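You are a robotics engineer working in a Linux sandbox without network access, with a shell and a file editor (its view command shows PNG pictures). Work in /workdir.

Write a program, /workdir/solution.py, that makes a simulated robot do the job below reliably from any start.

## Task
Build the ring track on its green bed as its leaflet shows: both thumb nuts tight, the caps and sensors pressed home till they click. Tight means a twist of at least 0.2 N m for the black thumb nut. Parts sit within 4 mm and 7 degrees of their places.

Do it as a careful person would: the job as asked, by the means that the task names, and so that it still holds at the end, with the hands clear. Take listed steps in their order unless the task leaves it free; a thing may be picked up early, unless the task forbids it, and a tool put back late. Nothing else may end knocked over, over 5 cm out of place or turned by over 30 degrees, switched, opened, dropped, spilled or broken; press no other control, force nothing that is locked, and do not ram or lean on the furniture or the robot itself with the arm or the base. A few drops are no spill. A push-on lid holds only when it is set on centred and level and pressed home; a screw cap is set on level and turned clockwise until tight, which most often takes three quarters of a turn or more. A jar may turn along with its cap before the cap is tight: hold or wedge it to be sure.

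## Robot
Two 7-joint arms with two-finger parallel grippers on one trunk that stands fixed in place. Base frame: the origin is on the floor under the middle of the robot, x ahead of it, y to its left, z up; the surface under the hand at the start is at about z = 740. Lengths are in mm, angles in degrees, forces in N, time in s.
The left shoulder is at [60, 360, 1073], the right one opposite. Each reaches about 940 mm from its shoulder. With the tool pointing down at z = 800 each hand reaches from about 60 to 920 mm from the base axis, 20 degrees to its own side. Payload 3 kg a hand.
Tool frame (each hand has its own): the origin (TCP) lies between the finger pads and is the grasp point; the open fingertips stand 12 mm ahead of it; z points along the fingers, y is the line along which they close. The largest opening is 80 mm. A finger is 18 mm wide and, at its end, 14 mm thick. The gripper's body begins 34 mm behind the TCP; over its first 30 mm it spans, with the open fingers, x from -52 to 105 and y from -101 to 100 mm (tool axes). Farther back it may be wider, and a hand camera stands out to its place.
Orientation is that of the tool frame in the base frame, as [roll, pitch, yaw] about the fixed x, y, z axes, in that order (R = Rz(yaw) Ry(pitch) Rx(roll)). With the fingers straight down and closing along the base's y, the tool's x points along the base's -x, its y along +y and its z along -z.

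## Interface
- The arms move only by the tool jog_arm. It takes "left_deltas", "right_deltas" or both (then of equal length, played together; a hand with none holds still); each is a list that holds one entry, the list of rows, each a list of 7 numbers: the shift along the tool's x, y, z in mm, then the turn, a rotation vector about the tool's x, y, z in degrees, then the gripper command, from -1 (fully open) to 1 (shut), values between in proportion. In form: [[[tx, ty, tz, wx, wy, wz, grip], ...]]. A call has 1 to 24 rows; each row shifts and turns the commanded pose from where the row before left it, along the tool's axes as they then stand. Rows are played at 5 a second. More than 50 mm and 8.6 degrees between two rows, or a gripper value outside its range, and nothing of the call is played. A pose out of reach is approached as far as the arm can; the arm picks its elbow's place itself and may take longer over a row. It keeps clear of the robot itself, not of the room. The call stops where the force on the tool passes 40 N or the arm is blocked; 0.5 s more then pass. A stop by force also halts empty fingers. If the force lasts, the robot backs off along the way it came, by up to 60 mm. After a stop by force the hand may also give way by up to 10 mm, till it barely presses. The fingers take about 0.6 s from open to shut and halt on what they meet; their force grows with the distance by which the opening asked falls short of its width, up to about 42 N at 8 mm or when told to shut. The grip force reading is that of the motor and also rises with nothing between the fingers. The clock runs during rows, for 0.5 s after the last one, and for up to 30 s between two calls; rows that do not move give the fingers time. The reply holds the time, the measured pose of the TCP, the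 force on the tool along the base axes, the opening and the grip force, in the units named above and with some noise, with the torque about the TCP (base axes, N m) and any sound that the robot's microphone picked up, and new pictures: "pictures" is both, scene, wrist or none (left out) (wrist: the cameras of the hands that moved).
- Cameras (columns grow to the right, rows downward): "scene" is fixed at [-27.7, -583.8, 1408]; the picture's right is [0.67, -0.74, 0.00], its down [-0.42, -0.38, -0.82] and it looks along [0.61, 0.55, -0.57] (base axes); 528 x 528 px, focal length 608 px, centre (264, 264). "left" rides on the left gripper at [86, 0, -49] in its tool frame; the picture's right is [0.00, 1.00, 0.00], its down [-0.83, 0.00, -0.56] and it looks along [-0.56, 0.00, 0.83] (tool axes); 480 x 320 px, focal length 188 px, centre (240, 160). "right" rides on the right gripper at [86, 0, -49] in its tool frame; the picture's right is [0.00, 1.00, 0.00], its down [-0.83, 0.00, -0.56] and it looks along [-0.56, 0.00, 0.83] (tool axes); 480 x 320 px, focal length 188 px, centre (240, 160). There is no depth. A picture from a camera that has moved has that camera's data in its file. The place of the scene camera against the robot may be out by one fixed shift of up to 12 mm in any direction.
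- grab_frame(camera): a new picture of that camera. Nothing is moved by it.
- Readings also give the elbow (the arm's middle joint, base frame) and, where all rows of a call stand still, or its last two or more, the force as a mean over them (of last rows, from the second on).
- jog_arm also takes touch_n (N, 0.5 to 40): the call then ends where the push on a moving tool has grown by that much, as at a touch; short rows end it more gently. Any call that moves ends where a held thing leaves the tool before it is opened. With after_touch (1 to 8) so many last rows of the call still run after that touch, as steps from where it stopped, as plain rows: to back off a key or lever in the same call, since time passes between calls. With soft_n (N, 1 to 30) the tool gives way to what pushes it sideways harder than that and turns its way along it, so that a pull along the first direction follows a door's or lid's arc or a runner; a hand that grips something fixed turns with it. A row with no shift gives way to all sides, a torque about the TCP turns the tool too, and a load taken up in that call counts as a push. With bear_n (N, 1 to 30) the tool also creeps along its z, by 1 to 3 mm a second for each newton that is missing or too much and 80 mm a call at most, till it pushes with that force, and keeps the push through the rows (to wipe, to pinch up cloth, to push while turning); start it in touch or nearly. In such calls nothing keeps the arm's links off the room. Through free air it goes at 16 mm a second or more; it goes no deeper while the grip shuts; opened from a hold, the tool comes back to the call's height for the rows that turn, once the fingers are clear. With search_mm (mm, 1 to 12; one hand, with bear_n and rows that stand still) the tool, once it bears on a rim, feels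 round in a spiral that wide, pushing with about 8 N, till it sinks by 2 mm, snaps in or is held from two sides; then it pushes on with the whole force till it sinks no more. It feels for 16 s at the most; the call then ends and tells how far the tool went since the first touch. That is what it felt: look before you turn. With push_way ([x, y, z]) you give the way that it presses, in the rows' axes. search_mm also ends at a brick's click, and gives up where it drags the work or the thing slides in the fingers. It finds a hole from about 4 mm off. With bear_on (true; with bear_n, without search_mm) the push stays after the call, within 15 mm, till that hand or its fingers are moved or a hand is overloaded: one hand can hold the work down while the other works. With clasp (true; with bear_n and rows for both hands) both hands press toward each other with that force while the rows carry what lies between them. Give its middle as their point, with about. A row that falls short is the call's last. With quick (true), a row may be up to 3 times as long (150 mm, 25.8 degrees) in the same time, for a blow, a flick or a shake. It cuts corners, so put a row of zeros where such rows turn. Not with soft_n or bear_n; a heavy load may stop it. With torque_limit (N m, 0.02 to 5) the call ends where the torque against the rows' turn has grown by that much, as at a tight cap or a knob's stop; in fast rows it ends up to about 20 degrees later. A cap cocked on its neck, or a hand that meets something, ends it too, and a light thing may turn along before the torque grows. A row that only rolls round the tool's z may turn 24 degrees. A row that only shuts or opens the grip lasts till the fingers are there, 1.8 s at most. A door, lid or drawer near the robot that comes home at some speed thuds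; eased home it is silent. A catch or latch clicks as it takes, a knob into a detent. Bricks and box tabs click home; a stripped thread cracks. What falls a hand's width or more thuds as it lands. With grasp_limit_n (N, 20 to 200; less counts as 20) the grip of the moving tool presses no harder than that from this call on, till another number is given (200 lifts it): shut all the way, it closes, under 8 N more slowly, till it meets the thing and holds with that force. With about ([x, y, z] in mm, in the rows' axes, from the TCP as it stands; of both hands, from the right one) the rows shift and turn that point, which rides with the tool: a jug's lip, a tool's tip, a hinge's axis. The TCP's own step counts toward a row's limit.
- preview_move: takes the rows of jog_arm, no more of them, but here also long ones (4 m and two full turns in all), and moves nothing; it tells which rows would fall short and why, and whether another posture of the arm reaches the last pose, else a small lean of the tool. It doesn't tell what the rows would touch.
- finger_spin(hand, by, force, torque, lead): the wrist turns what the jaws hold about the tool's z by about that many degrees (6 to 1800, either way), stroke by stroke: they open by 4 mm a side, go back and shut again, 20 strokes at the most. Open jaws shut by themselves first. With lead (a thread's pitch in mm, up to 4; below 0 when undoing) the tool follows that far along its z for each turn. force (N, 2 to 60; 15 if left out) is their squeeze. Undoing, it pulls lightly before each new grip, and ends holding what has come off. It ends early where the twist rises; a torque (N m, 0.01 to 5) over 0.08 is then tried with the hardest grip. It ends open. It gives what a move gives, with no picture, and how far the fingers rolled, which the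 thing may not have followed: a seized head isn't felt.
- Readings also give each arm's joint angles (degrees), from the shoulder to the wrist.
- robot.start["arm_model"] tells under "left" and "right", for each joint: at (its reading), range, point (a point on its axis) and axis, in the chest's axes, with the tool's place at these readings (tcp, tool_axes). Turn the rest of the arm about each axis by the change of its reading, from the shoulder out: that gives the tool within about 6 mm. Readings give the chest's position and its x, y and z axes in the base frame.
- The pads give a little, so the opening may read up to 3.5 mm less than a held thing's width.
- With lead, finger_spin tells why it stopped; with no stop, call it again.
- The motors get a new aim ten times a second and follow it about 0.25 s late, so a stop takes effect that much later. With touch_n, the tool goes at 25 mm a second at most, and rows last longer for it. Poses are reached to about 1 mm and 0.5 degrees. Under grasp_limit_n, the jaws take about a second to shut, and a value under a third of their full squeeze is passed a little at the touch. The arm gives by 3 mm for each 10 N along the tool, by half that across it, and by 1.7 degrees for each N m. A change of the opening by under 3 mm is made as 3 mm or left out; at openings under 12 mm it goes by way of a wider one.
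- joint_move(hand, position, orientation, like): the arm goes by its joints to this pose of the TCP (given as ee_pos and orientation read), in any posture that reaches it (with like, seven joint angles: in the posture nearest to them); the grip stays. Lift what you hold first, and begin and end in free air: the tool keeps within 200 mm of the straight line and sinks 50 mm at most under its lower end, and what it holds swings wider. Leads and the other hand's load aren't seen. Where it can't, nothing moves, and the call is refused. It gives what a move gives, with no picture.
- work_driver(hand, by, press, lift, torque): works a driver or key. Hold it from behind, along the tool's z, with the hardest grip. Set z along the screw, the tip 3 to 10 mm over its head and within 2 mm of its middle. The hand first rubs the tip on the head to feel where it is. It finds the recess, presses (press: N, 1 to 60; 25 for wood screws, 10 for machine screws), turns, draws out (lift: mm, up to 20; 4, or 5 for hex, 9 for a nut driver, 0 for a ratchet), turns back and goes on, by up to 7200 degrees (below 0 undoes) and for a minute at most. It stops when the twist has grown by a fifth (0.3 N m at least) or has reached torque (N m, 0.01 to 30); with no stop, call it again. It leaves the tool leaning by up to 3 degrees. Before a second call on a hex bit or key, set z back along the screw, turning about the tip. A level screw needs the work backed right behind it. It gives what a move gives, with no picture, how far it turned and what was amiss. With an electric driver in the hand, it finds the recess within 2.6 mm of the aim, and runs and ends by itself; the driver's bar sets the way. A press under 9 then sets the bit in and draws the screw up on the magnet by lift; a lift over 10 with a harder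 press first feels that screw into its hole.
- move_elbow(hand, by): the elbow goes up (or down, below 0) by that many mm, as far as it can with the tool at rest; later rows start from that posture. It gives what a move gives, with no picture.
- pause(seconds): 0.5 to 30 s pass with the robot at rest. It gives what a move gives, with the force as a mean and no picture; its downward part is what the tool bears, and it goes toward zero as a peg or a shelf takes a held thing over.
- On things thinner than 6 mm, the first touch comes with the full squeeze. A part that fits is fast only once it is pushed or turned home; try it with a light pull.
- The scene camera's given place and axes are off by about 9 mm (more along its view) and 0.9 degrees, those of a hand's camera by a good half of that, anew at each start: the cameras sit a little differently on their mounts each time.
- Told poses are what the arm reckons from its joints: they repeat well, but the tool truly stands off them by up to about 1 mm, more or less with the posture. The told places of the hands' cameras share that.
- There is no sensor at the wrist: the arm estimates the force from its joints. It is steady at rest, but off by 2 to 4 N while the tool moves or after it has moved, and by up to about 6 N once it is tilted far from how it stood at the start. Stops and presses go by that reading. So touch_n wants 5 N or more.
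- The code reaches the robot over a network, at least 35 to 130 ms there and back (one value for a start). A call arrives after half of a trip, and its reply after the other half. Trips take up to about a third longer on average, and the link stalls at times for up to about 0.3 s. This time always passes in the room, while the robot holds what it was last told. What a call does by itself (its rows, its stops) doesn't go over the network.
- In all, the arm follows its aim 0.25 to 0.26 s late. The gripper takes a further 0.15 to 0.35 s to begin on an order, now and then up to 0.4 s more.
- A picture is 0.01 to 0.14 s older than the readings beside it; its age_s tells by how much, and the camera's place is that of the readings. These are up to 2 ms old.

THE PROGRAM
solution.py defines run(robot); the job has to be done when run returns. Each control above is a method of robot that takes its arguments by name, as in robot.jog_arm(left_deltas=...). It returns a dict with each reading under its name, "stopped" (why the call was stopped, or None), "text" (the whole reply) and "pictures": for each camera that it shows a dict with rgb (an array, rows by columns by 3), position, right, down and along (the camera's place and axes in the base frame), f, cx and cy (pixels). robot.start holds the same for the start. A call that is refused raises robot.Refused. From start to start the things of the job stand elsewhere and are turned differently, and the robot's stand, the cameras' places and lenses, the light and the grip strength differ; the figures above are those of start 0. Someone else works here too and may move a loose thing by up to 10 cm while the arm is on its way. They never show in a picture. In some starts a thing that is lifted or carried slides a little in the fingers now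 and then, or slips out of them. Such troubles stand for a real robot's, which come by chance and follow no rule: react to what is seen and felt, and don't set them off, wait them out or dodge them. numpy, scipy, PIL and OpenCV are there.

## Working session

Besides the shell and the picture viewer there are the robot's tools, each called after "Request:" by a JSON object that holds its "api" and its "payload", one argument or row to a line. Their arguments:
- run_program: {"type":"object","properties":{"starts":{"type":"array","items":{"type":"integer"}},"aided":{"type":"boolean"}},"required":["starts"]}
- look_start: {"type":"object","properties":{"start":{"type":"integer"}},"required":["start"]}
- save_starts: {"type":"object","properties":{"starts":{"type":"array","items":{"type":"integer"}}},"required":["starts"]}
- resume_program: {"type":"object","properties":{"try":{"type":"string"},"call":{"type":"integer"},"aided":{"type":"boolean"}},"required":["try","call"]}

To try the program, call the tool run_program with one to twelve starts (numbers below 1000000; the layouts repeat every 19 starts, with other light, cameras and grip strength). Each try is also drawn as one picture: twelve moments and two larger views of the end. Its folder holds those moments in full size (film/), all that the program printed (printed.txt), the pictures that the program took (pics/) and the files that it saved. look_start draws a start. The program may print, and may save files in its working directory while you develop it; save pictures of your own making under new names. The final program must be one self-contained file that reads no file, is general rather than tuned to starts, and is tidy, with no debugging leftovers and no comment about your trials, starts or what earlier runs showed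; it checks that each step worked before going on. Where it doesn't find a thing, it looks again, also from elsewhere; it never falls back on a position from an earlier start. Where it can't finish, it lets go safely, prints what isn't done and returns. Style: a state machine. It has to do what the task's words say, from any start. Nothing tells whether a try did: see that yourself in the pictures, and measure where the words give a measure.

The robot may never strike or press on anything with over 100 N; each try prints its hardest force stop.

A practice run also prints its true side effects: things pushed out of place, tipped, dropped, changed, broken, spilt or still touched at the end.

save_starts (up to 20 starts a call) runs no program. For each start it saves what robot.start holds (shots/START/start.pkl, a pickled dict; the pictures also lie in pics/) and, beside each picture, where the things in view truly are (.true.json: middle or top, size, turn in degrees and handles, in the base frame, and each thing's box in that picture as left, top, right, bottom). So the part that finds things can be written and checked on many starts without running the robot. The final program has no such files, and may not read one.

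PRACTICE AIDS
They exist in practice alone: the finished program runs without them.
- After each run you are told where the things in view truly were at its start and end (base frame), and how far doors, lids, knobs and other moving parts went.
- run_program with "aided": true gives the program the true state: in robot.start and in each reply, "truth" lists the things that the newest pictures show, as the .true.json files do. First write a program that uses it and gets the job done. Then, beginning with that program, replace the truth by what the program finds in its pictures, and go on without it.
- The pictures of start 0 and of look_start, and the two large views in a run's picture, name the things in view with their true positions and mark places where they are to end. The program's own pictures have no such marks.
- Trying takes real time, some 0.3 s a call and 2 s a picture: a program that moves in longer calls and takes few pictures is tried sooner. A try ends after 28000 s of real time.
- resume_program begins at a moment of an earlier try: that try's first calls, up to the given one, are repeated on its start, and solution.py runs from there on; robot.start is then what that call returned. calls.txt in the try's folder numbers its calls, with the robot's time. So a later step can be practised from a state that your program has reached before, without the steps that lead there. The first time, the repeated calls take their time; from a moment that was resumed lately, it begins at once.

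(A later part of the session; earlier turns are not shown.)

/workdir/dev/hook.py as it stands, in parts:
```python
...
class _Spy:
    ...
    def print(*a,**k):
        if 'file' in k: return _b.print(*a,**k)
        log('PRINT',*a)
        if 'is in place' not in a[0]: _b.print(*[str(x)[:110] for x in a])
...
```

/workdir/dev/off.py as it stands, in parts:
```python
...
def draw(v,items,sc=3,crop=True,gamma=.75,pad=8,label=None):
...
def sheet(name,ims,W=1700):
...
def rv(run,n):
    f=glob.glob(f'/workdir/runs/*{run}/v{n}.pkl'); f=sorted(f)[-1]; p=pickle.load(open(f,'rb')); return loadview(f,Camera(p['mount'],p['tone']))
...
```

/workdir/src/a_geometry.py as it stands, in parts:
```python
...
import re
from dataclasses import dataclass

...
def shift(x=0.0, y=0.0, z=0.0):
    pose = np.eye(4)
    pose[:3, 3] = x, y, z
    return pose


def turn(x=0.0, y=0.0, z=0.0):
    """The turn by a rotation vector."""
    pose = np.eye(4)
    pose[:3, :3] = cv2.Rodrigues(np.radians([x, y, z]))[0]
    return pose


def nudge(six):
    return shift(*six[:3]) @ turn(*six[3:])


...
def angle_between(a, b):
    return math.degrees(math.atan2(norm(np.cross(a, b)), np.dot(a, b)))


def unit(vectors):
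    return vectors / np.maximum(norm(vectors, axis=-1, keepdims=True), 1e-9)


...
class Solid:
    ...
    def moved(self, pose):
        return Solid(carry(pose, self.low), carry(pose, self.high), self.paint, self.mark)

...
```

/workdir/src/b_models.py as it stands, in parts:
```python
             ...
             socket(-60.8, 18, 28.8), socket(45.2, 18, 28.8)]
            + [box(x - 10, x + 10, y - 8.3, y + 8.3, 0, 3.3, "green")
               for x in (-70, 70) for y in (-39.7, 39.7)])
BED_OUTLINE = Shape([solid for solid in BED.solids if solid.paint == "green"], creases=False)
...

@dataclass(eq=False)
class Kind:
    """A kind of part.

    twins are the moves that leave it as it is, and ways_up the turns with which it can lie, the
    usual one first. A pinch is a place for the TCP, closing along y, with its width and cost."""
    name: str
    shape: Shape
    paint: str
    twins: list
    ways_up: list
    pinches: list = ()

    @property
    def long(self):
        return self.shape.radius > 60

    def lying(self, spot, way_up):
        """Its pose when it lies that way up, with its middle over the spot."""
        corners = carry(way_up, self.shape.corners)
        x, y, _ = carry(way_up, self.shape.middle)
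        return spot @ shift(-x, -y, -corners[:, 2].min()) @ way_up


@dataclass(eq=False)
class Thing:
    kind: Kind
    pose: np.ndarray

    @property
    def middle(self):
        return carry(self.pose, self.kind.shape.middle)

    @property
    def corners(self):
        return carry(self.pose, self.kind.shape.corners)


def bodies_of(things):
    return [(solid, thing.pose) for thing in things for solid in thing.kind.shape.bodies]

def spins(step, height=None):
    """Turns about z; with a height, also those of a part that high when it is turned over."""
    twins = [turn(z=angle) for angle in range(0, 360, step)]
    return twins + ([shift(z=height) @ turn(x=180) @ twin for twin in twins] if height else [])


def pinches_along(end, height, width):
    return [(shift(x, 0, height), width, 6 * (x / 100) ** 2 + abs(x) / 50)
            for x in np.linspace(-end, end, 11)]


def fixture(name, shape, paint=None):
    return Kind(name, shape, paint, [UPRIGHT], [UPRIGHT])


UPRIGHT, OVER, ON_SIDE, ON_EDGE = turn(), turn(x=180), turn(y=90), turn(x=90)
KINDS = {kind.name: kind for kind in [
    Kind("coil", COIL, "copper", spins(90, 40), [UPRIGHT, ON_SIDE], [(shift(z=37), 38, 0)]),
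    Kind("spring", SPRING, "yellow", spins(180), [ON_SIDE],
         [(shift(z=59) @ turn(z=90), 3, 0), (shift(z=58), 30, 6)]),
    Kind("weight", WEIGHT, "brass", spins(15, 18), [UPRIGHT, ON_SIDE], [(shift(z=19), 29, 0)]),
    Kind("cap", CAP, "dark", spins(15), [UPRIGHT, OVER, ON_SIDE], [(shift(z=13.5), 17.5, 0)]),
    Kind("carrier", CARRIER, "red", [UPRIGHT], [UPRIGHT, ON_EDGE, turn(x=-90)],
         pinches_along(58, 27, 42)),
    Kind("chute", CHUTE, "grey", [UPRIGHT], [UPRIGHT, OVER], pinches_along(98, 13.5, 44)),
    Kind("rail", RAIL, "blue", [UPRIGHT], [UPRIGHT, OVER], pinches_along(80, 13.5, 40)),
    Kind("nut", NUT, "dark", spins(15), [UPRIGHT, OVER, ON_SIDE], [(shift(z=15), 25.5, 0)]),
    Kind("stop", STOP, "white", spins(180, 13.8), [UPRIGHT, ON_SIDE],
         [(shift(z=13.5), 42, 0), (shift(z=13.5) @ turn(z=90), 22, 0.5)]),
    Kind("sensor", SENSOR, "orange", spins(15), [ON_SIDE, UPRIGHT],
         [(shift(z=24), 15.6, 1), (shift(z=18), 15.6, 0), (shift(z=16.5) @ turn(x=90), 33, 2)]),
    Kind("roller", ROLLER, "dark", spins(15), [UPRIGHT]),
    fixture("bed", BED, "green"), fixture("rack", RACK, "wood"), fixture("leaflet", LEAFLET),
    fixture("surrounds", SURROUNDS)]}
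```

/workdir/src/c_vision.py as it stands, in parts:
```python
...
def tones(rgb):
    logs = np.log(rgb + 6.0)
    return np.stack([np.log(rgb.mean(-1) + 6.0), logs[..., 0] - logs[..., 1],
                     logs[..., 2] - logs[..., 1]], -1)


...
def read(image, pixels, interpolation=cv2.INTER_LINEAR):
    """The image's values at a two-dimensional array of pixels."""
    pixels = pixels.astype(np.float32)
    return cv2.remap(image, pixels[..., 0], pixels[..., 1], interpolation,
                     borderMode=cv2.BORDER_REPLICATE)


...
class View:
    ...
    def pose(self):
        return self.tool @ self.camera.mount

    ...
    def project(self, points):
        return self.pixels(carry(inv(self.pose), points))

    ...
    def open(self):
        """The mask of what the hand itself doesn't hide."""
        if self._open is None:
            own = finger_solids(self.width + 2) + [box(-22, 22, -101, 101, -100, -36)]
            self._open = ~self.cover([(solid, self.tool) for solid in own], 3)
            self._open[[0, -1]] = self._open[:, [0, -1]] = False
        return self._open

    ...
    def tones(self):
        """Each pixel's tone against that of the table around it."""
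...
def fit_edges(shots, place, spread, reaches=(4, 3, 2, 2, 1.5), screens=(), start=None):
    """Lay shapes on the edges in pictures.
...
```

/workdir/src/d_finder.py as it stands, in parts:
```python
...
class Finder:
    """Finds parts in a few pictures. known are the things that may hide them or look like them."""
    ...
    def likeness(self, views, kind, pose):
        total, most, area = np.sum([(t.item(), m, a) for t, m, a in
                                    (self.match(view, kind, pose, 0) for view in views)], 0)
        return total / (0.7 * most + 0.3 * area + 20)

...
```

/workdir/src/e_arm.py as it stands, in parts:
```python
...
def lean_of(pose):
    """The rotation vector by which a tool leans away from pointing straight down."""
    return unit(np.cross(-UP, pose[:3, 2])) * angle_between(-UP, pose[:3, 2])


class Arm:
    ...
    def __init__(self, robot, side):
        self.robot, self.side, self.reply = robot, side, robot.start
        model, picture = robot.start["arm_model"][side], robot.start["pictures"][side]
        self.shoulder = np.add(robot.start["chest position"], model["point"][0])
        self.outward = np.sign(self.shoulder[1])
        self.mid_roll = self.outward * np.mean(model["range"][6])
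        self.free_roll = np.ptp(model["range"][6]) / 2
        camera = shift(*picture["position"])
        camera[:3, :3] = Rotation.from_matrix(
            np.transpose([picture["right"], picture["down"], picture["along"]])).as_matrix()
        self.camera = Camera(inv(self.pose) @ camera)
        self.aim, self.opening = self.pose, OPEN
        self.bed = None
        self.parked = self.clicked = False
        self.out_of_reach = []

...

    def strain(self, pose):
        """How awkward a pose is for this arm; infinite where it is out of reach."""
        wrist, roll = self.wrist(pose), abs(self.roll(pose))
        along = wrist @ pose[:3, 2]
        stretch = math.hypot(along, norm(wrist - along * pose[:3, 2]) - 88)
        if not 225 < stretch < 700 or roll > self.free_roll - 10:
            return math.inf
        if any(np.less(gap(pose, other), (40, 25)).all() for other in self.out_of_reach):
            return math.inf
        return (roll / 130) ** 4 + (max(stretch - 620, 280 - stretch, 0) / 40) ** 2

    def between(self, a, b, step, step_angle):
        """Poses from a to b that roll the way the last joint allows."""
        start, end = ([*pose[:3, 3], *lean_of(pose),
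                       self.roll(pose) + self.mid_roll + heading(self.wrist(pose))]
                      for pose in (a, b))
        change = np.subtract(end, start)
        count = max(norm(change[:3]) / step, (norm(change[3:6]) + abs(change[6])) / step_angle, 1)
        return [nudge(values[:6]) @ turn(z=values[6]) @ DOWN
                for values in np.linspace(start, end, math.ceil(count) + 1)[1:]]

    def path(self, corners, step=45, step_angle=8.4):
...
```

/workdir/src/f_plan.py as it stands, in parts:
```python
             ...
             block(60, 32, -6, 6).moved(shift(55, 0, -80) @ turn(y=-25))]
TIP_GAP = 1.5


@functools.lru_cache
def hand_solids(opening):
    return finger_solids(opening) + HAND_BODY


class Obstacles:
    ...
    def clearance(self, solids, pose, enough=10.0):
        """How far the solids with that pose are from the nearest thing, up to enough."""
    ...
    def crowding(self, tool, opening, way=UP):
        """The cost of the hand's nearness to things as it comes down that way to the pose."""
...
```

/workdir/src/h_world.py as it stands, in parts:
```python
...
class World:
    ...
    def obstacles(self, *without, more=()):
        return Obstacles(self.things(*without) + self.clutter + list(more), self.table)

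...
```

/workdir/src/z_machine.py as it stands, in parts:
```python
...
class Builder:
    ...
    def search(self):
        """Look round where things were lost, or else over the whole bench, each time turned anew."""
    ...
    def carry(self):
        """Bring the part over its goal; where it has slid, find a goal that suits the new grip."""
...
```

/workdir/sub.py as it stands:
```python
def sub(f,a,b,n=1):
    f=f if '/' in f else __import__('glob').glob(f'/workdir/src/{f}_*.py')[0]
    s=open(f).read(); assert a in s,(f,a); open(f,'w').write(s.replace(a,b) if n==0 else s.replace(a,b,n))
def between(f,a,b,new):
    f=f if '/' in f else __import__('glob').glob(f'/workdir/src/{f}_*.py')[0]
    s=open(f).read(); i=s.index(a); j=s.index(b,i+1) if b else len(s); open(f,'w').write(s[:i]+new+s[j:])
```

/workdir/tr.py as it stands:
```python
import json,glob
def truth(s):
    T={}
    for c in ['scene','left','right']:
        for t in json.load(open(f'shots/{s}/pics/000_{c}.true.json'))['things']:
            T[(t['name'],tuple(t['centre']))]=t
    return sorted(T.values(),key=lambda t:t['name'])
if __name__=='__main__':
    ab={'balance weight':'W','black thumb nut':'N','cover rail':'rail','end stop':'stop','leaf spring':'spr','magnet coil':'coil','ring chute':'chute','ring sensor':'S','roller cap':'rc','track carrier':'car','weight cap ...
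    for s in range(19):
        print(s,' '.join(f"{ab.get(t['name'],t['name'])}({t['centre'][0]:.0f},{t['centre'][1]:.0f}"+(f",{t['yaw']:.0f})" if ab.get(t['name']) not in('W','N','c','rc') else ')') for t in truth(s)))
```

View /workdir/v/rec.png

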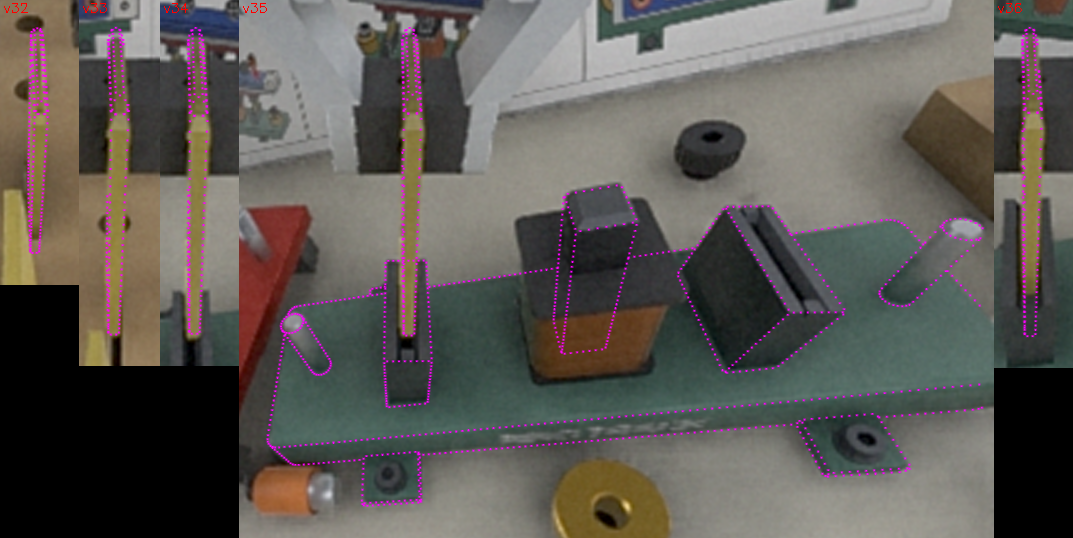

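```bash
cd /workdir && cp -r src src_016 && python - <<'EOF'
from sub import *
# ---------------- models
sub('b','''            + [box(x - 10, x + 10, y - 8.3, y + 8.3, 0, 3.3, "green")
               for x in (-70, 70) for y in (-39.7, 39.7)])''','''            + [solid for x in (-70, 70) for y in (-39.7, 39.7)
               for solid in (box(x - 10, x + 10, y - 8.3, y + 8.3, 0, 3.3, "green"),
                             rod(9, 3.3, 6.5, "dark", x, y))])''')
sub('b','''    twins are the moves that leave it as it is, and ways_up the turns with which it can lie, the
    usual one first. A pinch is a place for the TCP, closing along y, with its width and cost."""''',
'''    twins are the moves that leave it as it is, and ways_up the turns with which it can lie, from
    the usual one to the farthest from that. A pinch is a place for the TCP, closing along y, with
    its width and cost; handles are pinches that will do only to move the part aside."""''')
sub('b','''    pinches: list = ()
''','''    pinches: list = ()
    handles: list = ()
''')
sub('b','''    def lying(self, spot, way_up):''','''    @property
    def round(self):
        return len(self.twins) > 8

    def tilt_between(self, a, b):
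        """By how much it has to be tipped to get from one pose to the other."""
        return min(angle_between((a @ twin)[2, :3], b[2, :3]) for twin in self.twins)

    def lying(self, spot, way_up):''')
sub('b','''class Thing:
    kind: Kind
    pose: np.ndarray
''','''class Thing:
    """A thing on the bench. One that has strayed may lie any way up, or askew on something."""
    kind: Kind
    pose: np.ndarray
    strayed: bool = False
''')
between('b','UPRIGHT, OVER, ON_SIDE',None,'''UPRIGHT, OVER, ON_SIDE, ON_EDGE = turn(), turn(x=180), turn(y=90), turn(x=90)
KINDS = {kind.name: kind for kind in [
    Kind("coil", COIL, "copper", spins(90, 40), [UPRIGHT, ON_SIDE], [(shift(z=37), 38, 0)]),
    Kind("spring", SPRING, "yellow", spins(180), [ON_SIDE],
         [(shift(z=59) @ turn(z=90), 3, 0), (shift(z=57), 30, 6), (shift(z=47), 30, 8)],
         [(shift(z=height), 30, 0) for height in (34, 22, 10)]),
    Kind("weight", WEIGHT, "brass", spins(15, 18), [UPRIGHT, ON_SIDE], [(shift(z=16), 29, 0)],
         [(shift(z=9) @ turn(x=90), 18, 0)]),
    Kind("cap", CAP, "dark", spins(15), [UPRIGHT, ON_SIDE, OVER], [(shift(z=5), 17.5, 0)],
         [(shift(z=6.3) @ turn(x=90), 12.6, 0)]),
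    Kind("carrier", CARRIER, "red", [UPRIGHT], [UPRIGHT, ON_EDGE, turn(x=-90), turn(x=134)],
         pinches_along(58, 27, 42), [(shift(x, 10, 44) @ turn(z=90), 8, 0) for x in (-36, 36)]),
    Kind("chute", CHUTE, "grey", [UPRIGHT], [UPRIGHT], pinches_along(98, 5, 44)),
    Kind("rail", RAIL, "blue", [UPRIGHT], [UPRIGHT, OVER], pinches_along(80, 5, 40)),
    Kind("nut", NUT, "dark", spins(15), [UPRIGHT, turn(y=57), ON_SIDE, OVER],
         [(shift(z=14), 25.5, 0)], [(shift(z=8.7) @ turn(x=90), 17.5, 0)]),
    Kind("stop", STOP, "white", spins(180, 13.8), [UPRIGHT, ON_SIDE, ON_EDGE],
         [(shift(z=6.9), 42, 0), (shift(z=6.9) @ turn(z=90), 22, 0.5)],
         [(shift(z=6.9) @ turn(x=90), 13.8, 0)]),
    Kind("sensor", SENSOR, "orange", spins(15), [ON_SIDE, UPRIGHT],
         [(shift(z=24), 15.6, 1), (shift(z=18), 15.6, 0)],
         [(shift(z=16.5) @ turn(x=90), 33, 0), (shift(z=10), 15.6, 0)]),
    Kind("roller", ROLLER, "dark", spins(15), [UPRIGHT]),
    fixture("bed", BED, "green"), fixture("rack", RACK, "wood"), fixture("leaflet", LEAFLET),
    fixture("surrounds", SURROUNDS)]}


''')
sub('a','from dataclasses import dataclass','from dataclasses import dataclass, replace')
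# ---------------- arm
sub('e','''        self.mid_roll =''','''        self.upper_arm, self.forearm = norm(np.diff(np.array(model["point"])[[0, 3, 4]], axis=0), axis=1)
        self.mid_roll =''')
between('e','    def strain(','    def between(','''    def strain(self, pose):
        """How awkward a pose is for this arm with its elbow up; infinite where it is out of reach."""
        wrist, roll = self.wrist(pose), abs(self.roll(pose))
        outward = unit(wrist * (1, 1, 0))
        joint = wrist - 88 * carry(turn(*lean_of(pose)), outward)
        stretch = norm(joint)
        if (not 225 < stretch < 700 or roll > self.free_roll - 10
                or self.shoulder[2] + joint[2] < TABLE_Z + 115
                or any(np.less(gap(pose, other), (40, 25)).all() for other in self.out_of_reach)):
            return math.inf
        at_wrist = math.acos((self.forearm ** 2 + stretch ** 2 - self.upper_arm ** 2)
                             / (2 * self.forearm * stretch))
        ahead = math.atan2(pose[:3, 2] @ outward, -pose[2, 2])
        aside = abs(math.degrees(math.asin(pose[1, 2] * outward[0] - pose[0, 2] * outward[1])))
        bend = 78 + math.degrees(math.asin(joint[2] / stretch) - at_wrist - ahead)
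        if bend < 0 and math.hypot(bend, aside) > 28:
            return math.inf
        return ((roll / 130) ** 4 + (max(stretch - 620, 280 - stretch, 0) / 40) ** 2
                + max(15 - bend, 0) * (aside + 10) / 300)

''')
# ---------------- planner
between('f','@dataclass\nclass Plan',None,'''@dataclass
class Plan:
    """A way to take a thing and put it somewhere.

    twin says how the thing's frame is taken, and grip is the tool's pose in that frame; the open
    fingers come down turned from it by skew. goal is where that frame goes in the bed's, from the
    side that way points to."""
    cost: float
    thing: Thing
    grip: np.ndarray
    width: float
    skew: float
    arm: Arm = None
    twin: np.ndarray = None
    opening: float = None
    goal: np.ndarray = None
    way: np.ndarray = None

    def __post_init__(self):
        self.first_grip = self.grip

    @property
    def pick(self):
        tool = self.thing.pose @ self.twin @ self.grip
        return shift(*tool[:3, 3]) @ turn(z=self.skew) @ shift(*-tool[:3, 3]) @ tool

    def place(self, height=0.0):
        return self.arm.bed @ shift(*height * self.way) @ self.goal @ self.grip

    @property
    def loaded_hand(self):
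        load = [solid.moved(inv(self.grip)) for solid in self.thing.kind.shape.bodies]
        return hand_solids(round(self.width)) + load

    def aimed(self, goals, obstacles, limit=MOST_COST):
        """This plan with the cheapest of the goals, or None."""
        tools = self.arm.bed @ np.array(goals.poses) @ self.grip
        leans = np.degrees(np.arccos(np.clip(-tools[:, 2, 2], -1, 1)))
        costs = self.cost + (leans / 28) ** 2 + (tools[:, 0, 0] + 1) / 2 + goals.costs
        allowed = (leans < goals.lean) & (np.abs(tools[:, 2, 1]) < 0.35) & (costs < limit)
        way = self.arm.bed[:3, :3] @ goals.way
        best = cheapest([(costs[i] + self.arm.strain(tools[i]), i) for i in np.flatnonzero(allowed)],
                        lambda i: obstacles.crowding(tools[i], round(self.width + 8), way), limit)
        return best and replace(self, cost=best[0], goal=goals.poses[best[1]], way=goals.way)


@dataclass
class Goals:
    """Poses in the bed's frame, the side they are come to from, the hand's most lean, and costs."""
    poses: list
    way: np.ndarray
    lean: float
    costs: np.ndarray = 0.0


def cheapest(options, extra, limit):
    """Of (cost, option) pairs, the cheapest once a slow extra cost is added; None over the limit."""
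    best = None
    for cost, option in sorted(options, key=lambda pair: pair[0]):
        if cost >= limit:
            break
        cost += extra(option)
        if cost < limit:
            best, limit = (cost, option), cost
    return best


def grips_of(thing, rough):
    """Plans that hold only a grip on a thing as it lies, each with the twins that it suits.

    Rough grips may also be off the middle, shallow or skew."""
    kind, groups, floor = thing.kind, {}, thing.corners[:, 2].min()
    own = Obstacles([Thing(kind, UPRIGHT)], -math.inf)
    manners = list(itertools.product((0, 15, -15, 30, -30), (0, 6, -6), (0, 3.5),
                                     (0,) if kind.long else (0, 18, -18)) if rough else
                   itertools.product((0, 10, -10, 20, -20, 30, -30, 38, -38, 45, -45), [0], [0], [0]))
    pinches = [*kind.pinches, *kind.handles]
    for twin, (index, (pinch, width, cost)) in itertools.product(kind.twins, enumerate(pinches)):
        frame = thing.pose @ twin @ pinch
        if abs(frame[2, 1]) > (0.14 if kind.round else 0.5):
            continue
        upward = round(math.degrees(math.atan2(frame[2, 0], frame[2, 2])) / 5) * 5
        for (lean, off, shallow, skew), flip in itertools.product(manners, (0, 180)):
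            key = (index, upward % 360, lean, off, shallow, skew, flip)
            if key not in groups:
                tool = frame @ turn(y=upward) @ shift(x=off) @ turn(y=lean) @ DOWN @ turn(z=flip)
                tips = min(carry(tool, solid.corners)[:, 2].min() for solid in hand_solids(width)[:4])
                grip = inv(thing.pose @ twin) @ shift(z=max(floor + TIP_GAP - tips, 0) + shallow) @ tool
                total = cost + (abs(lean) + abs(skew)) / 10 + abs(off) / 4 + shallow / 2
                fits = own.clearance(HAND_BODY, grip) > 0
                groups[key] = (Plan(total if fits else math.inf, thing, grip, width, skew), [],
                               index < len(kind.pinches) and not rough)
            groups[key][1].append(twin)
    return sorted(groups.values(), key=lambda group: group[0].cost)


class Picker:
    """The ways to take one thing, each worked out when it is first asked for."""

    def __init__(self, thing, arms, obstacles, rough=False):
        self.obstacles, self.taken = obstacles, {}
        self.options = list(itertools.product(grips_of(thing, rough), arms))

    def take(self, index):
        if index not in self.taken:
            (grip, twins, _), arm = self.options[index]
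            plans = []
            for twin in twins:
                plan = replace(grip, arm=arm, twin=twin, opening=round(grip.width + 14))
                cost = grip.cost + 0.5 * arm.parked + arm.strain(plan.pick) + (plan.pick[0, 0] + 1) / 4
                narrow = replace(plan, opening=round(grip.width + 7 + abs(grip.skew) / 5))
                plans += [(cost, plan), (cost + 2, narrow)]
            best = cheapest(plans, lambda plan: self.obstacles.crowding(plan.pick, plan.opening), MOST_COST)
            self.taken[index] = best and replace(best[1], cost=best[0])
        return self.taken[index]

    def first(self, limit=MOST_COST):
        """Some way to take the thing for less than the limit, or None."""
        plans = (self.take(i) for i, ((grip, _, _), _) in enumerate(self.options) if grip.cost < limit)
        return next((plan for plan in plans if plan and plan.cost < limit), None)

    def plan(self, goals, exact=False):
        """The cheapest plan to bring the thing to one of the goals, or None."""
        best, limit = None, MOST_COST
        for index, ((grip, _, is_exact), _) in enumerate(self.options):
            if grip.cost >= limit or not goals.poses:
                break
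            least_lean = -(np.array(goals.poses) @ grip.grip)[:, 2, 2].min()
            if (is_exact or not exact) and least_lean > math.cos(math.radians(goals.lean)):
                plan = self.take(index) and self.take(index).aimed(goals, self.obstacles, limit)
                if plan:
                    best, limit = plan, plan.cost
        return best


''')
sub('f','TIP_GAP = 1.5\n','TIP_GAP = 1.5\nMOST_COST = 45.0\n')
sub('f','''            least_lean = -(np.array(goals.poses) @ grip.grip)[:, 2, 2].min()
            if (is_exact or not exact) and least_lean >''','''            steepest = -(np.array(goals.poses) @ grip.grip)[:, 2, 2].min()
            if (is_exact or not exact) and steepest >''')
# ---------------- steps
between('g','@dataclass',None,'''@dataclass(eq=False)
class Step:
    """A part's place on the bed, what it sits on, how far and from which way it goes on, and how
    far the hand may lean as it does."""
    name: str
    place: np.ndarray
    base: str
    travel: float
    way: np.ndarray
    lean: float
    done: bool = False

    @property
    def kind(self):
        return KINDS[self.name.split()[-1]]

    @property
    def goals(self):
        return Goals([self.place @ twin for twin in self.kind.twins], self.way, self.lean)


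def leaflet_steps():
    return [Step("coil", shift(0, 0, 19.5), "bed", 59, UP, 35),
            Step("left spring", shift(-59.8, 0, 23.4) @ turn(y=SLANT), "bed", 24, SLANT_UP, 70),
            Step("right spring", shift(46.2, 0, 23.4) @ turn(y=SLANT), "bed", 24, SLANT_UP, 70),
            Step("left weight", shift(-94, 0, 19.5), "bed", 27, UP, 35),
            Step("right weight", shift(94, 0, 19.5), "bed", 27, UP, 35),
            Step("left cap", shift(-94, 0, 39), "bed", 8, UP, 15),
            Step("right cap", shift(94, 0, 39), "bed", 8, UP, 15),
            Step("carrier", shift(7.5, 0, 75.4), "bed", 16, SLANT_UP, 35),
            Step("chute", shift(10, 0, 102.8), "carrier", 28, UP, 35),
            Step("rail", shift(0.5, 0, 112.6), "chute", 18, UP, 35),
            Step("left nut", shift(-28, 10, 121.6), "rail", 9, UP, 3),
            Step("right nut", shift(44, 10, 121.6), "rail", 9, UP, 3),
            Step("stop", shift(107.8, 0, 112.8), "chute", 12, UP, 35),
            Step("left sensor", shift(-77.7, -8, 113.8), "rail", 8, UP, 65),
            Step("right sensor", shift(79.3, -8, 113.8), "rail", 8, UP, 65)]


''')
EOF
./lg 016_start100 "STATE insert left nut" | grep -E "fin |seat|jog" | head -12 | cut -c1-330; grep -h "^plan" runs/016_start*/log.txt | grep -E "rail|chute|carrier" | cut -c1-120
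```

```text
seat [603.4 169.2 877.6] shift [ 0.3 -0.3  0. ]
   #330 jog l t557 [604.  168.8 885.7] F [-0.3  0.2 -0.6] w 25.1 touch_n=6 stopped in row 9 (left hand): TOUCH
   #331 jog l t574 [602.8 168.9 885.6] F [ 1.2 -1.6  4.6] w 25.1 bear_n=10 search_mm=1.5 the left tool went since the first touch: [-0.7, 0.1, -0.1]
   #333 fin l t644 [602.5 169.  881.9] F [-0.7  0.9 -1.8] w 39.3 by=1800 force=20 torque=0.35 lead=1.25 fingers rolled: 1130.0 strokes: 7
   #334 fin l t708 [603.2 168.1 879.8] F [-0.4  0.8 -1.7] w 39.1 by=1800 force=20 torque=0.35 lead=1.25 fingers rolled: 900.0 strokes: 6
   #335 fin l t744 [602.5 168.9 879.8] F [-1.1  0.5 -3.7] w 39.1 by=1800 force=20 torque=0.35 lead=1.25 fingers rolled: 111.0 strokes: 4 stopped: the twist at the wrist rose to the torque asked for
seat [602.5  95.3 876.9] shift [ 0.3 -0.5  0. ]
   #356 jog r t776 [602.4  95.1 884.8] F [-1.7  0.7  1.5] w 25.1 touch_n=6 stopped in row 10 (right hand): TOUCH
   #357 jog r t793 [602.3  94.9 884.7] F [1.  1.5 7.3] w 25.1 bear_n=10 search_mm=1.5 the right tool went since the first touch: [-0.1, -0.1, -0.1]
   #359 fin r t860 [603.3  95.3 881.6] F [-2.3  0.4 -0.6] w 39.3 by=1800 force=20 torque=0.35 lead=1.25 fingers rolled: 1010.0 strokes: 7
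   #360 fin r t926 [603.7  94.9 878. ] F [-0.7  0.4  2.1] w 39.3 by=1800 force=20 torque=0.35 lead=1.25 fingers rolled: 900.0 strokes: 6
   #361 fin r t963 [603.7  95.6 877.2] F [-0.8  0.4  1.8] w 40.1 by=1800 force=20 torque=0.35 lead=1.25 fingers rolled: 236.0 strokes: 4 stopped: the twist at the wrist rose to the torque asked for
plan carrier [ 28. -99.  27.] final right cost 2.6 leans 0 0 [34.8 -0.  27. ]  2s
plan chute [-188.  -26.   10.] final left cost 3.9 leans 0 0 [39.2  0.  13.5]  0s
plan chute [-188.  -25.   10.] final left cost 3.4 leans 0 0 [39.2  0.  13.5]  0s
plan rail [-314.  -14.    5.] final left cost 9.6 leans 0 0 [48.   0.  13.5]  0s
plan carrier [-173. -109.   27.] final left cost 1.0 leans 0 0 [-0.  0. 27.]  2s
plan chute [-254.    1.   10.] final left cost 5.2 leans 0 0 [ 0.   0.  13.5]  0s
plan rail [-318.   30.    4.] final left cost 11.9 leans 10 10 [-80.    0.   14.7]  1s
plan chute [-256.   48.   10.] ASIDE to [-250.   10.] left cost 0.6 leans 0 0 [ 0.  -0.  13.5]  538s
plan carrier [-139.   21.   27.] final left cost 4.9 leans 0 0 [-46.4   0.   27. ]  277s
plan chute [-241.   30.   10.] final left cost 3.0 leans 0 0 [19.6  0.  13.5]  0s
plan rail [-307.  -60.    4.] final left cost 7.6 leans 0 0 [16.   0.  13.5]  0s
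plan rail [-211.  -37.    4.] final left cost 7.4 leans 0 0 [ 0.  -0.  13.5]  0s
```

```bash
cd /workdir && cat > dev/heights.py <<'EOF'
import sys,re,glob,numpy as np,collections
out=collections.defaultdict(list)
for d in sorted(sum([glob.glob(f'/workdir/runs/{a}*') for a in sys.argv[1:]],[])):
    seat=None
    for l in open(d+'/log.txt'):
        if l.startswith('STATE'):
            if seat is not None and 'tighten' not in l: out[k].append('>'.join(cur)); seat=None
            k=l.split()[-3]
        if l.startswith('seat'): seat=float(re.findall(r'\[([^\]]*)\]',l)[0].split()[2]); cur=[]
        if seat is not None and l.startswith('   #') and re.search('touch_n|bear_n|fin ',l):
            z=float(re.findall(r'\[([^\]]*)\]',l)[0].split()[2])
            if ' fin ' in l: cur.append('r'+re.search(r'rolled: (-?\d+)',l)[1])
            else: cur.append(('s' if 'search' in l else 'b'+re.search(r'bear_n=(\d+)',l)[1]+':' if 'bear' in l else '' if 'TOUCH' in l else 'n')+f'{z-seat:.1f}'+('!' if 'snap' in l else ''))
for k,v in out.items(): print(k,' | '.join(v))
EOF
python dev/heights.py 015_start97 016
```

```text
coil n22.7>-0.3 | 57.5>b8:0.5 | n19.9>-0.5 | n19.6>-0.3 | n22.0>-0.5
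spring 1.2 | 22.2>b8:20.6>s1.3 | 0.4 | 0.3 | 0.7 | 0.0 | 0.8 | 1.0 | 3.3>b8:3.0 | -0.2
weight n-0.6 | -0.8 | -0.2 | -0.1 | n-0.7 | 0.0 | n-0.7 | n-0.1 | n-0.2 | -0.1 | 25.2>b8:-0.3
cap 1.2>b15:-0.2! | 9.6>b8:4.6>s1.7>b15:0.0>b23:-0.4! | 6.9>b8:0.9>b15:0.0! | 7.6>b8:1.2>b15:1.0>b23:0.0! | 6.4>b8:1.1>b15:1.0>b23:-1.6! | 7.0>b8:0.5>b15:-0.3! | n0.3>b15:-0.8! | 0.9>b15:0.4>b23:-2.7! | 0.6>b15:-1.2! | 0.6>b15:0.2>b23:-2.3!
carrier -0.2 | -0.5 | n-0.2 | -0.1
chute 0.3 | 0.5 | 0.6 | 0.3
rail -0.1 | -0.1 | 16.7>b8:2.3 | -0.2
nut 7.5>r1140>r900>r114 | 8.2>s8.1>r1010>r900>r267 | 8.1>s8.0>r1130>r900>r111 | 7.9>s7.8>r1010>r900>r236 | 7.3>r1140>r900>r115 | 8.3>s7.5>r1010>r900>r231 | 7.1>r1010>r900>r260 | 7.4>r1020>r900>r466
stop 11.7>b8:10.0>s0.0 | 0.4 | 0.1 | 11.1>b8:10.6>s0.1
sensor 8.9>b8:8.9>s2.2>b15:0.4! | 10.4>b8:10.4>s9.9 | 8.8>b8:8.7>s8.9 | 8.8>b8:8.7>s8.8 | 0.8>b15:-1.3! | 10.0>b8:9.9>s2.1! | 0.8>b15:-0.6! | 1.3>b15:-0.3!
```

```bash
cd /workdir && ./lg 015_start97 "STATE choose right sensor" | cut -c1-200 | head -60; grep -n -A12 "STATE insert right sensor" runs/015_start97/log.txt | grep view
```

```text
/workdir/runs/015_start97
STATE choose right sensor call 381
plan sensor [ 309. -193.    8.] final left cost 19.0 leans 38 52 [-9.  0. 24.]  1s
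STATE approach right sensor call 383
follow sensor 0.76 [ 0.   0.3 -0.7  1.1  0.   0. ]
follow sensor 0.76 [ 0.  -0.1 -0.2 -0.3  0.   0. ]
STATE grasp right sensor call 388
STATE carry right sensor call 391
inhand 0.67 [-0.3 -0.1  0.1  0.  -0.7  0. ] 0.3s
STATE insert right sensor call 393
inhand 0.39 [-3.6 -0.1  3.1  0.  -6.9 -0. ] 0.3s
inhand 0.15 [-1.2 -0.1 -0.2  0.  -0.8  0. ] 0.3s
base rail 0.66 [ 0.  -0.3  0.1 -0.  -0.  -0. ]
seat [493.2  73.4 877.4] shift [-0.3 -0.   0.1]
   #397 jog l t953 [493.6  73.5 887.8] F [ 0.9  2.3 -0.6] w 14.6 touch_n=6 stopped in row 7 (left hand): TOUCH
   #398 jog l t955 [493.9  73.5 887.8] F [0.2 2.5 7.3] w 14.5 bear_n=8
   #399 jog l t972 [494.6  75.9 887.3] F [ 0.   1.9 10. ] w 14.6 bear_n=10 search_mm=3 the left tool went since the first touch: [0.9, 2.4, -0.4]
inhand 0.08 [ 0.5 -0.   0.4 -0.   0.4  0. ] 0.3s
STATE carry right sensor call 401
inhand 0.41 [ 1.   0.   0.4 -0.   0.1 -0. ] 0.3s
STATE insert right sensor call 403
inhand 0.53 [ 0.3 -0.  -0.1 -0.  -0.2  0. ] 0.2s
inhand 0.19 [-0.5  0.  -0.4 -0.  -0.4 -0. ] 0.3s
base rail 0.67 [ 0.1  0.3 -0.  -0.  -0.  -0.1]
seat [493.3  72.8 878.4] shift [ 0.2 -0.  -0. ]
   #407 jog l t981 [493.6  73.1 887.2] F [-0.7  0.4  1.1] w 14.6 touch_n=6 stopped in row 7 (left hand): TOUCH
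   #408 jog l t983 [493.8  73.2 887.1] F [-1.7  1.1  6.6] w 14.6 bear_n=8
   #409 jog l t1000 [491.   72.8 887.3] F [ 2.7 -1.1  7.4] w 14.6 bear_n=10 search_mm=3 the left tool went since the first touch: [-2.7, -0.5, -0.1]
inhand 0.14 [-0.   0.  -0.1 -0.  -0.2 -0. ] 0.2s
STATE carry right sensor call 411
inhand 0.50 [ 0.9 -0.1  0.2  0.   0.   0. ] 0.2s
STATE insert right sensor call 413
inhand 0.59 [ 0.2  0.  -0.2 -0.  -0.1  0. ] 0.2s
inhand 0.17 [-0.8 -0.  -0.2 -0.  -0.2  0. ] 0.2s
base rail 0.66 [-0.   0.4 -0.1  0.  -0.  -0.1]
seat [493.1  72.4 878.4] shift [ 0.2  0.  -0.1]
   #417 jog l t1009 [493.   73.  887.2] F [ 1.7 -0.8  0.4] w 14.6 touch_n=6 stopped in row 7 (left hand): TOUCH
   #418 jog l t1011 [493.2  73.1 887.1] F [ 0.8 -0.2  8.2] w 14.6 bear_n=8
   #419 jog l t1028 [490.6  72.5 887.2] F [ 3.3 -1.8 11. ] w 14.6 bear_n=10 search_mm=3 the left tool went since the first touch: [-2.6, -0.4, 0.0]
inhand 0.14 [ 0. -0.  0. -0.  0.  0.] 0.3s
STATE carry right sensor call 421
inhand 0.48 [ 1.   0.   0.1 -0.  -0.   0. ] 0.3s
STATE insert right sensor call 423
STATE set_down right sensor call 424
inhand 0.63 [ 0.4 -0.1 -0.3  0.  -0.4  0. ] 0.3s
   #426 jog l t1040 [ 401.6 -156.9  756.6] F [ 0.9 -2.1  0.9] w 14.6 touch_n=6
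STATE choose right sensor call 428
plan sensor [290. -90.   8.] final left cost 17.1 leans 38 52 [-9.  0. 24.]  1s
STATE approach right sensor call 430
follow sensor 0.77 [  0.  -10.8  -1.5  -0.9   0.    0. ]
follow sensor 0.74 [ 0.  -0.  -0.2  0.2  0.  -0. ]
STATE grasp right sensor call 435
STATE carry right sensor call 438
inhand 0.66 [-0.4 -0.1  0.2  0.  -0.4 -0. ] 0.3s
STATE insert right sensor call 440
inhand 0.27 [-0.3  0.   0.2  0.   0.4 -0. ] 0.3s
inhand 0.06 [-0. -0.  0.  0.  0. -0.] 0.3s
base rail 0.85 [-0.1  0.2 -0.  -0.  -0.   0. ]
seat [491.1  69.3 878.4] shift [ 0.2  0.1 -0. ]
   #444 jog l t1065 [491.   68.7 879.2] F [0.  0.8 0.5] w 14.5 touch_n=6 stopped in row 11 (left hand): TOUCH
762-   view 138
766-   view 139
784-   view 142
788-   view 143
806-   view 146
810-   view 147
830-   view 150
858-   view 154
862-   view 155
```

```bash
cd /workdir && cat > dev/t3.py <<'EOF'
exec(open('/workdir/dev/off.py').read())
ims=[]
for run,ns in (('015_start97',(137,138,139,153,154,155)),('016_start96',(139,140,141))):
  R=pickle.load(open(f'runs/{run}/rec.pkl','rb'))
  for n in ns:
    v=rv(run,n); T=[T for m,k,T in R if m==str(n) and k=='sensor'][-1]
    x,share=fit_edges([(v,SENSOR)],lambda x:[inv(v.pose)@T@nudge(x)],[.1]*6,(1.5,))
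    ims.append(draw(v,[(SENSOR,T)],2.2,pad=25,label=f'{n} e{share:.2f} l{Finder([v],[]).likeness([v],KINDS["sensor"],T):.2f}'))
    px=v.project(carry(T,(0,0,14))).astype(int); print(n,v.rgb[px[1],px[0]],v.tones[px[1],px[0]],tones(v.soft)[px[1],px[0]]-v.camera.table_tone)
sheet('a',ims,1400)
EOF
python dev/t3.py
```

```text
137 [81 39 14] [-0.62  0.61 -0.68] [-0.37  0.62 -0.68]
138 [51 23  8] [-0.96  0.63 -0.62] [-0.77  0.62 -0.58]
139 [16 14 13] [-1.4   0.01  0.04] [-1.28  0.01  0.08]
153 [70 33 10] [-0.8   0.6  -0.75] [-0.5   0.61 -0.74]
154 [46 18  4] [-1.03  0.67 -0.71] [-0.87  0.67 -0.68]
155 [3 4 7] [-2.06 -0.09  0.39] [-1.9  -0.1   0.44]
139 [113  57  22] [-0.6   0.61 -0.7 ] [-0.4   0.61 -0.7 ]
140 [67 34 16] [-1.13  0.6  -0.59] [-0.84  0.58 -0.51]
141 [60 32 16] [-1.17  0.54 -0.54] [-0.91  0.52 -0.45]
```

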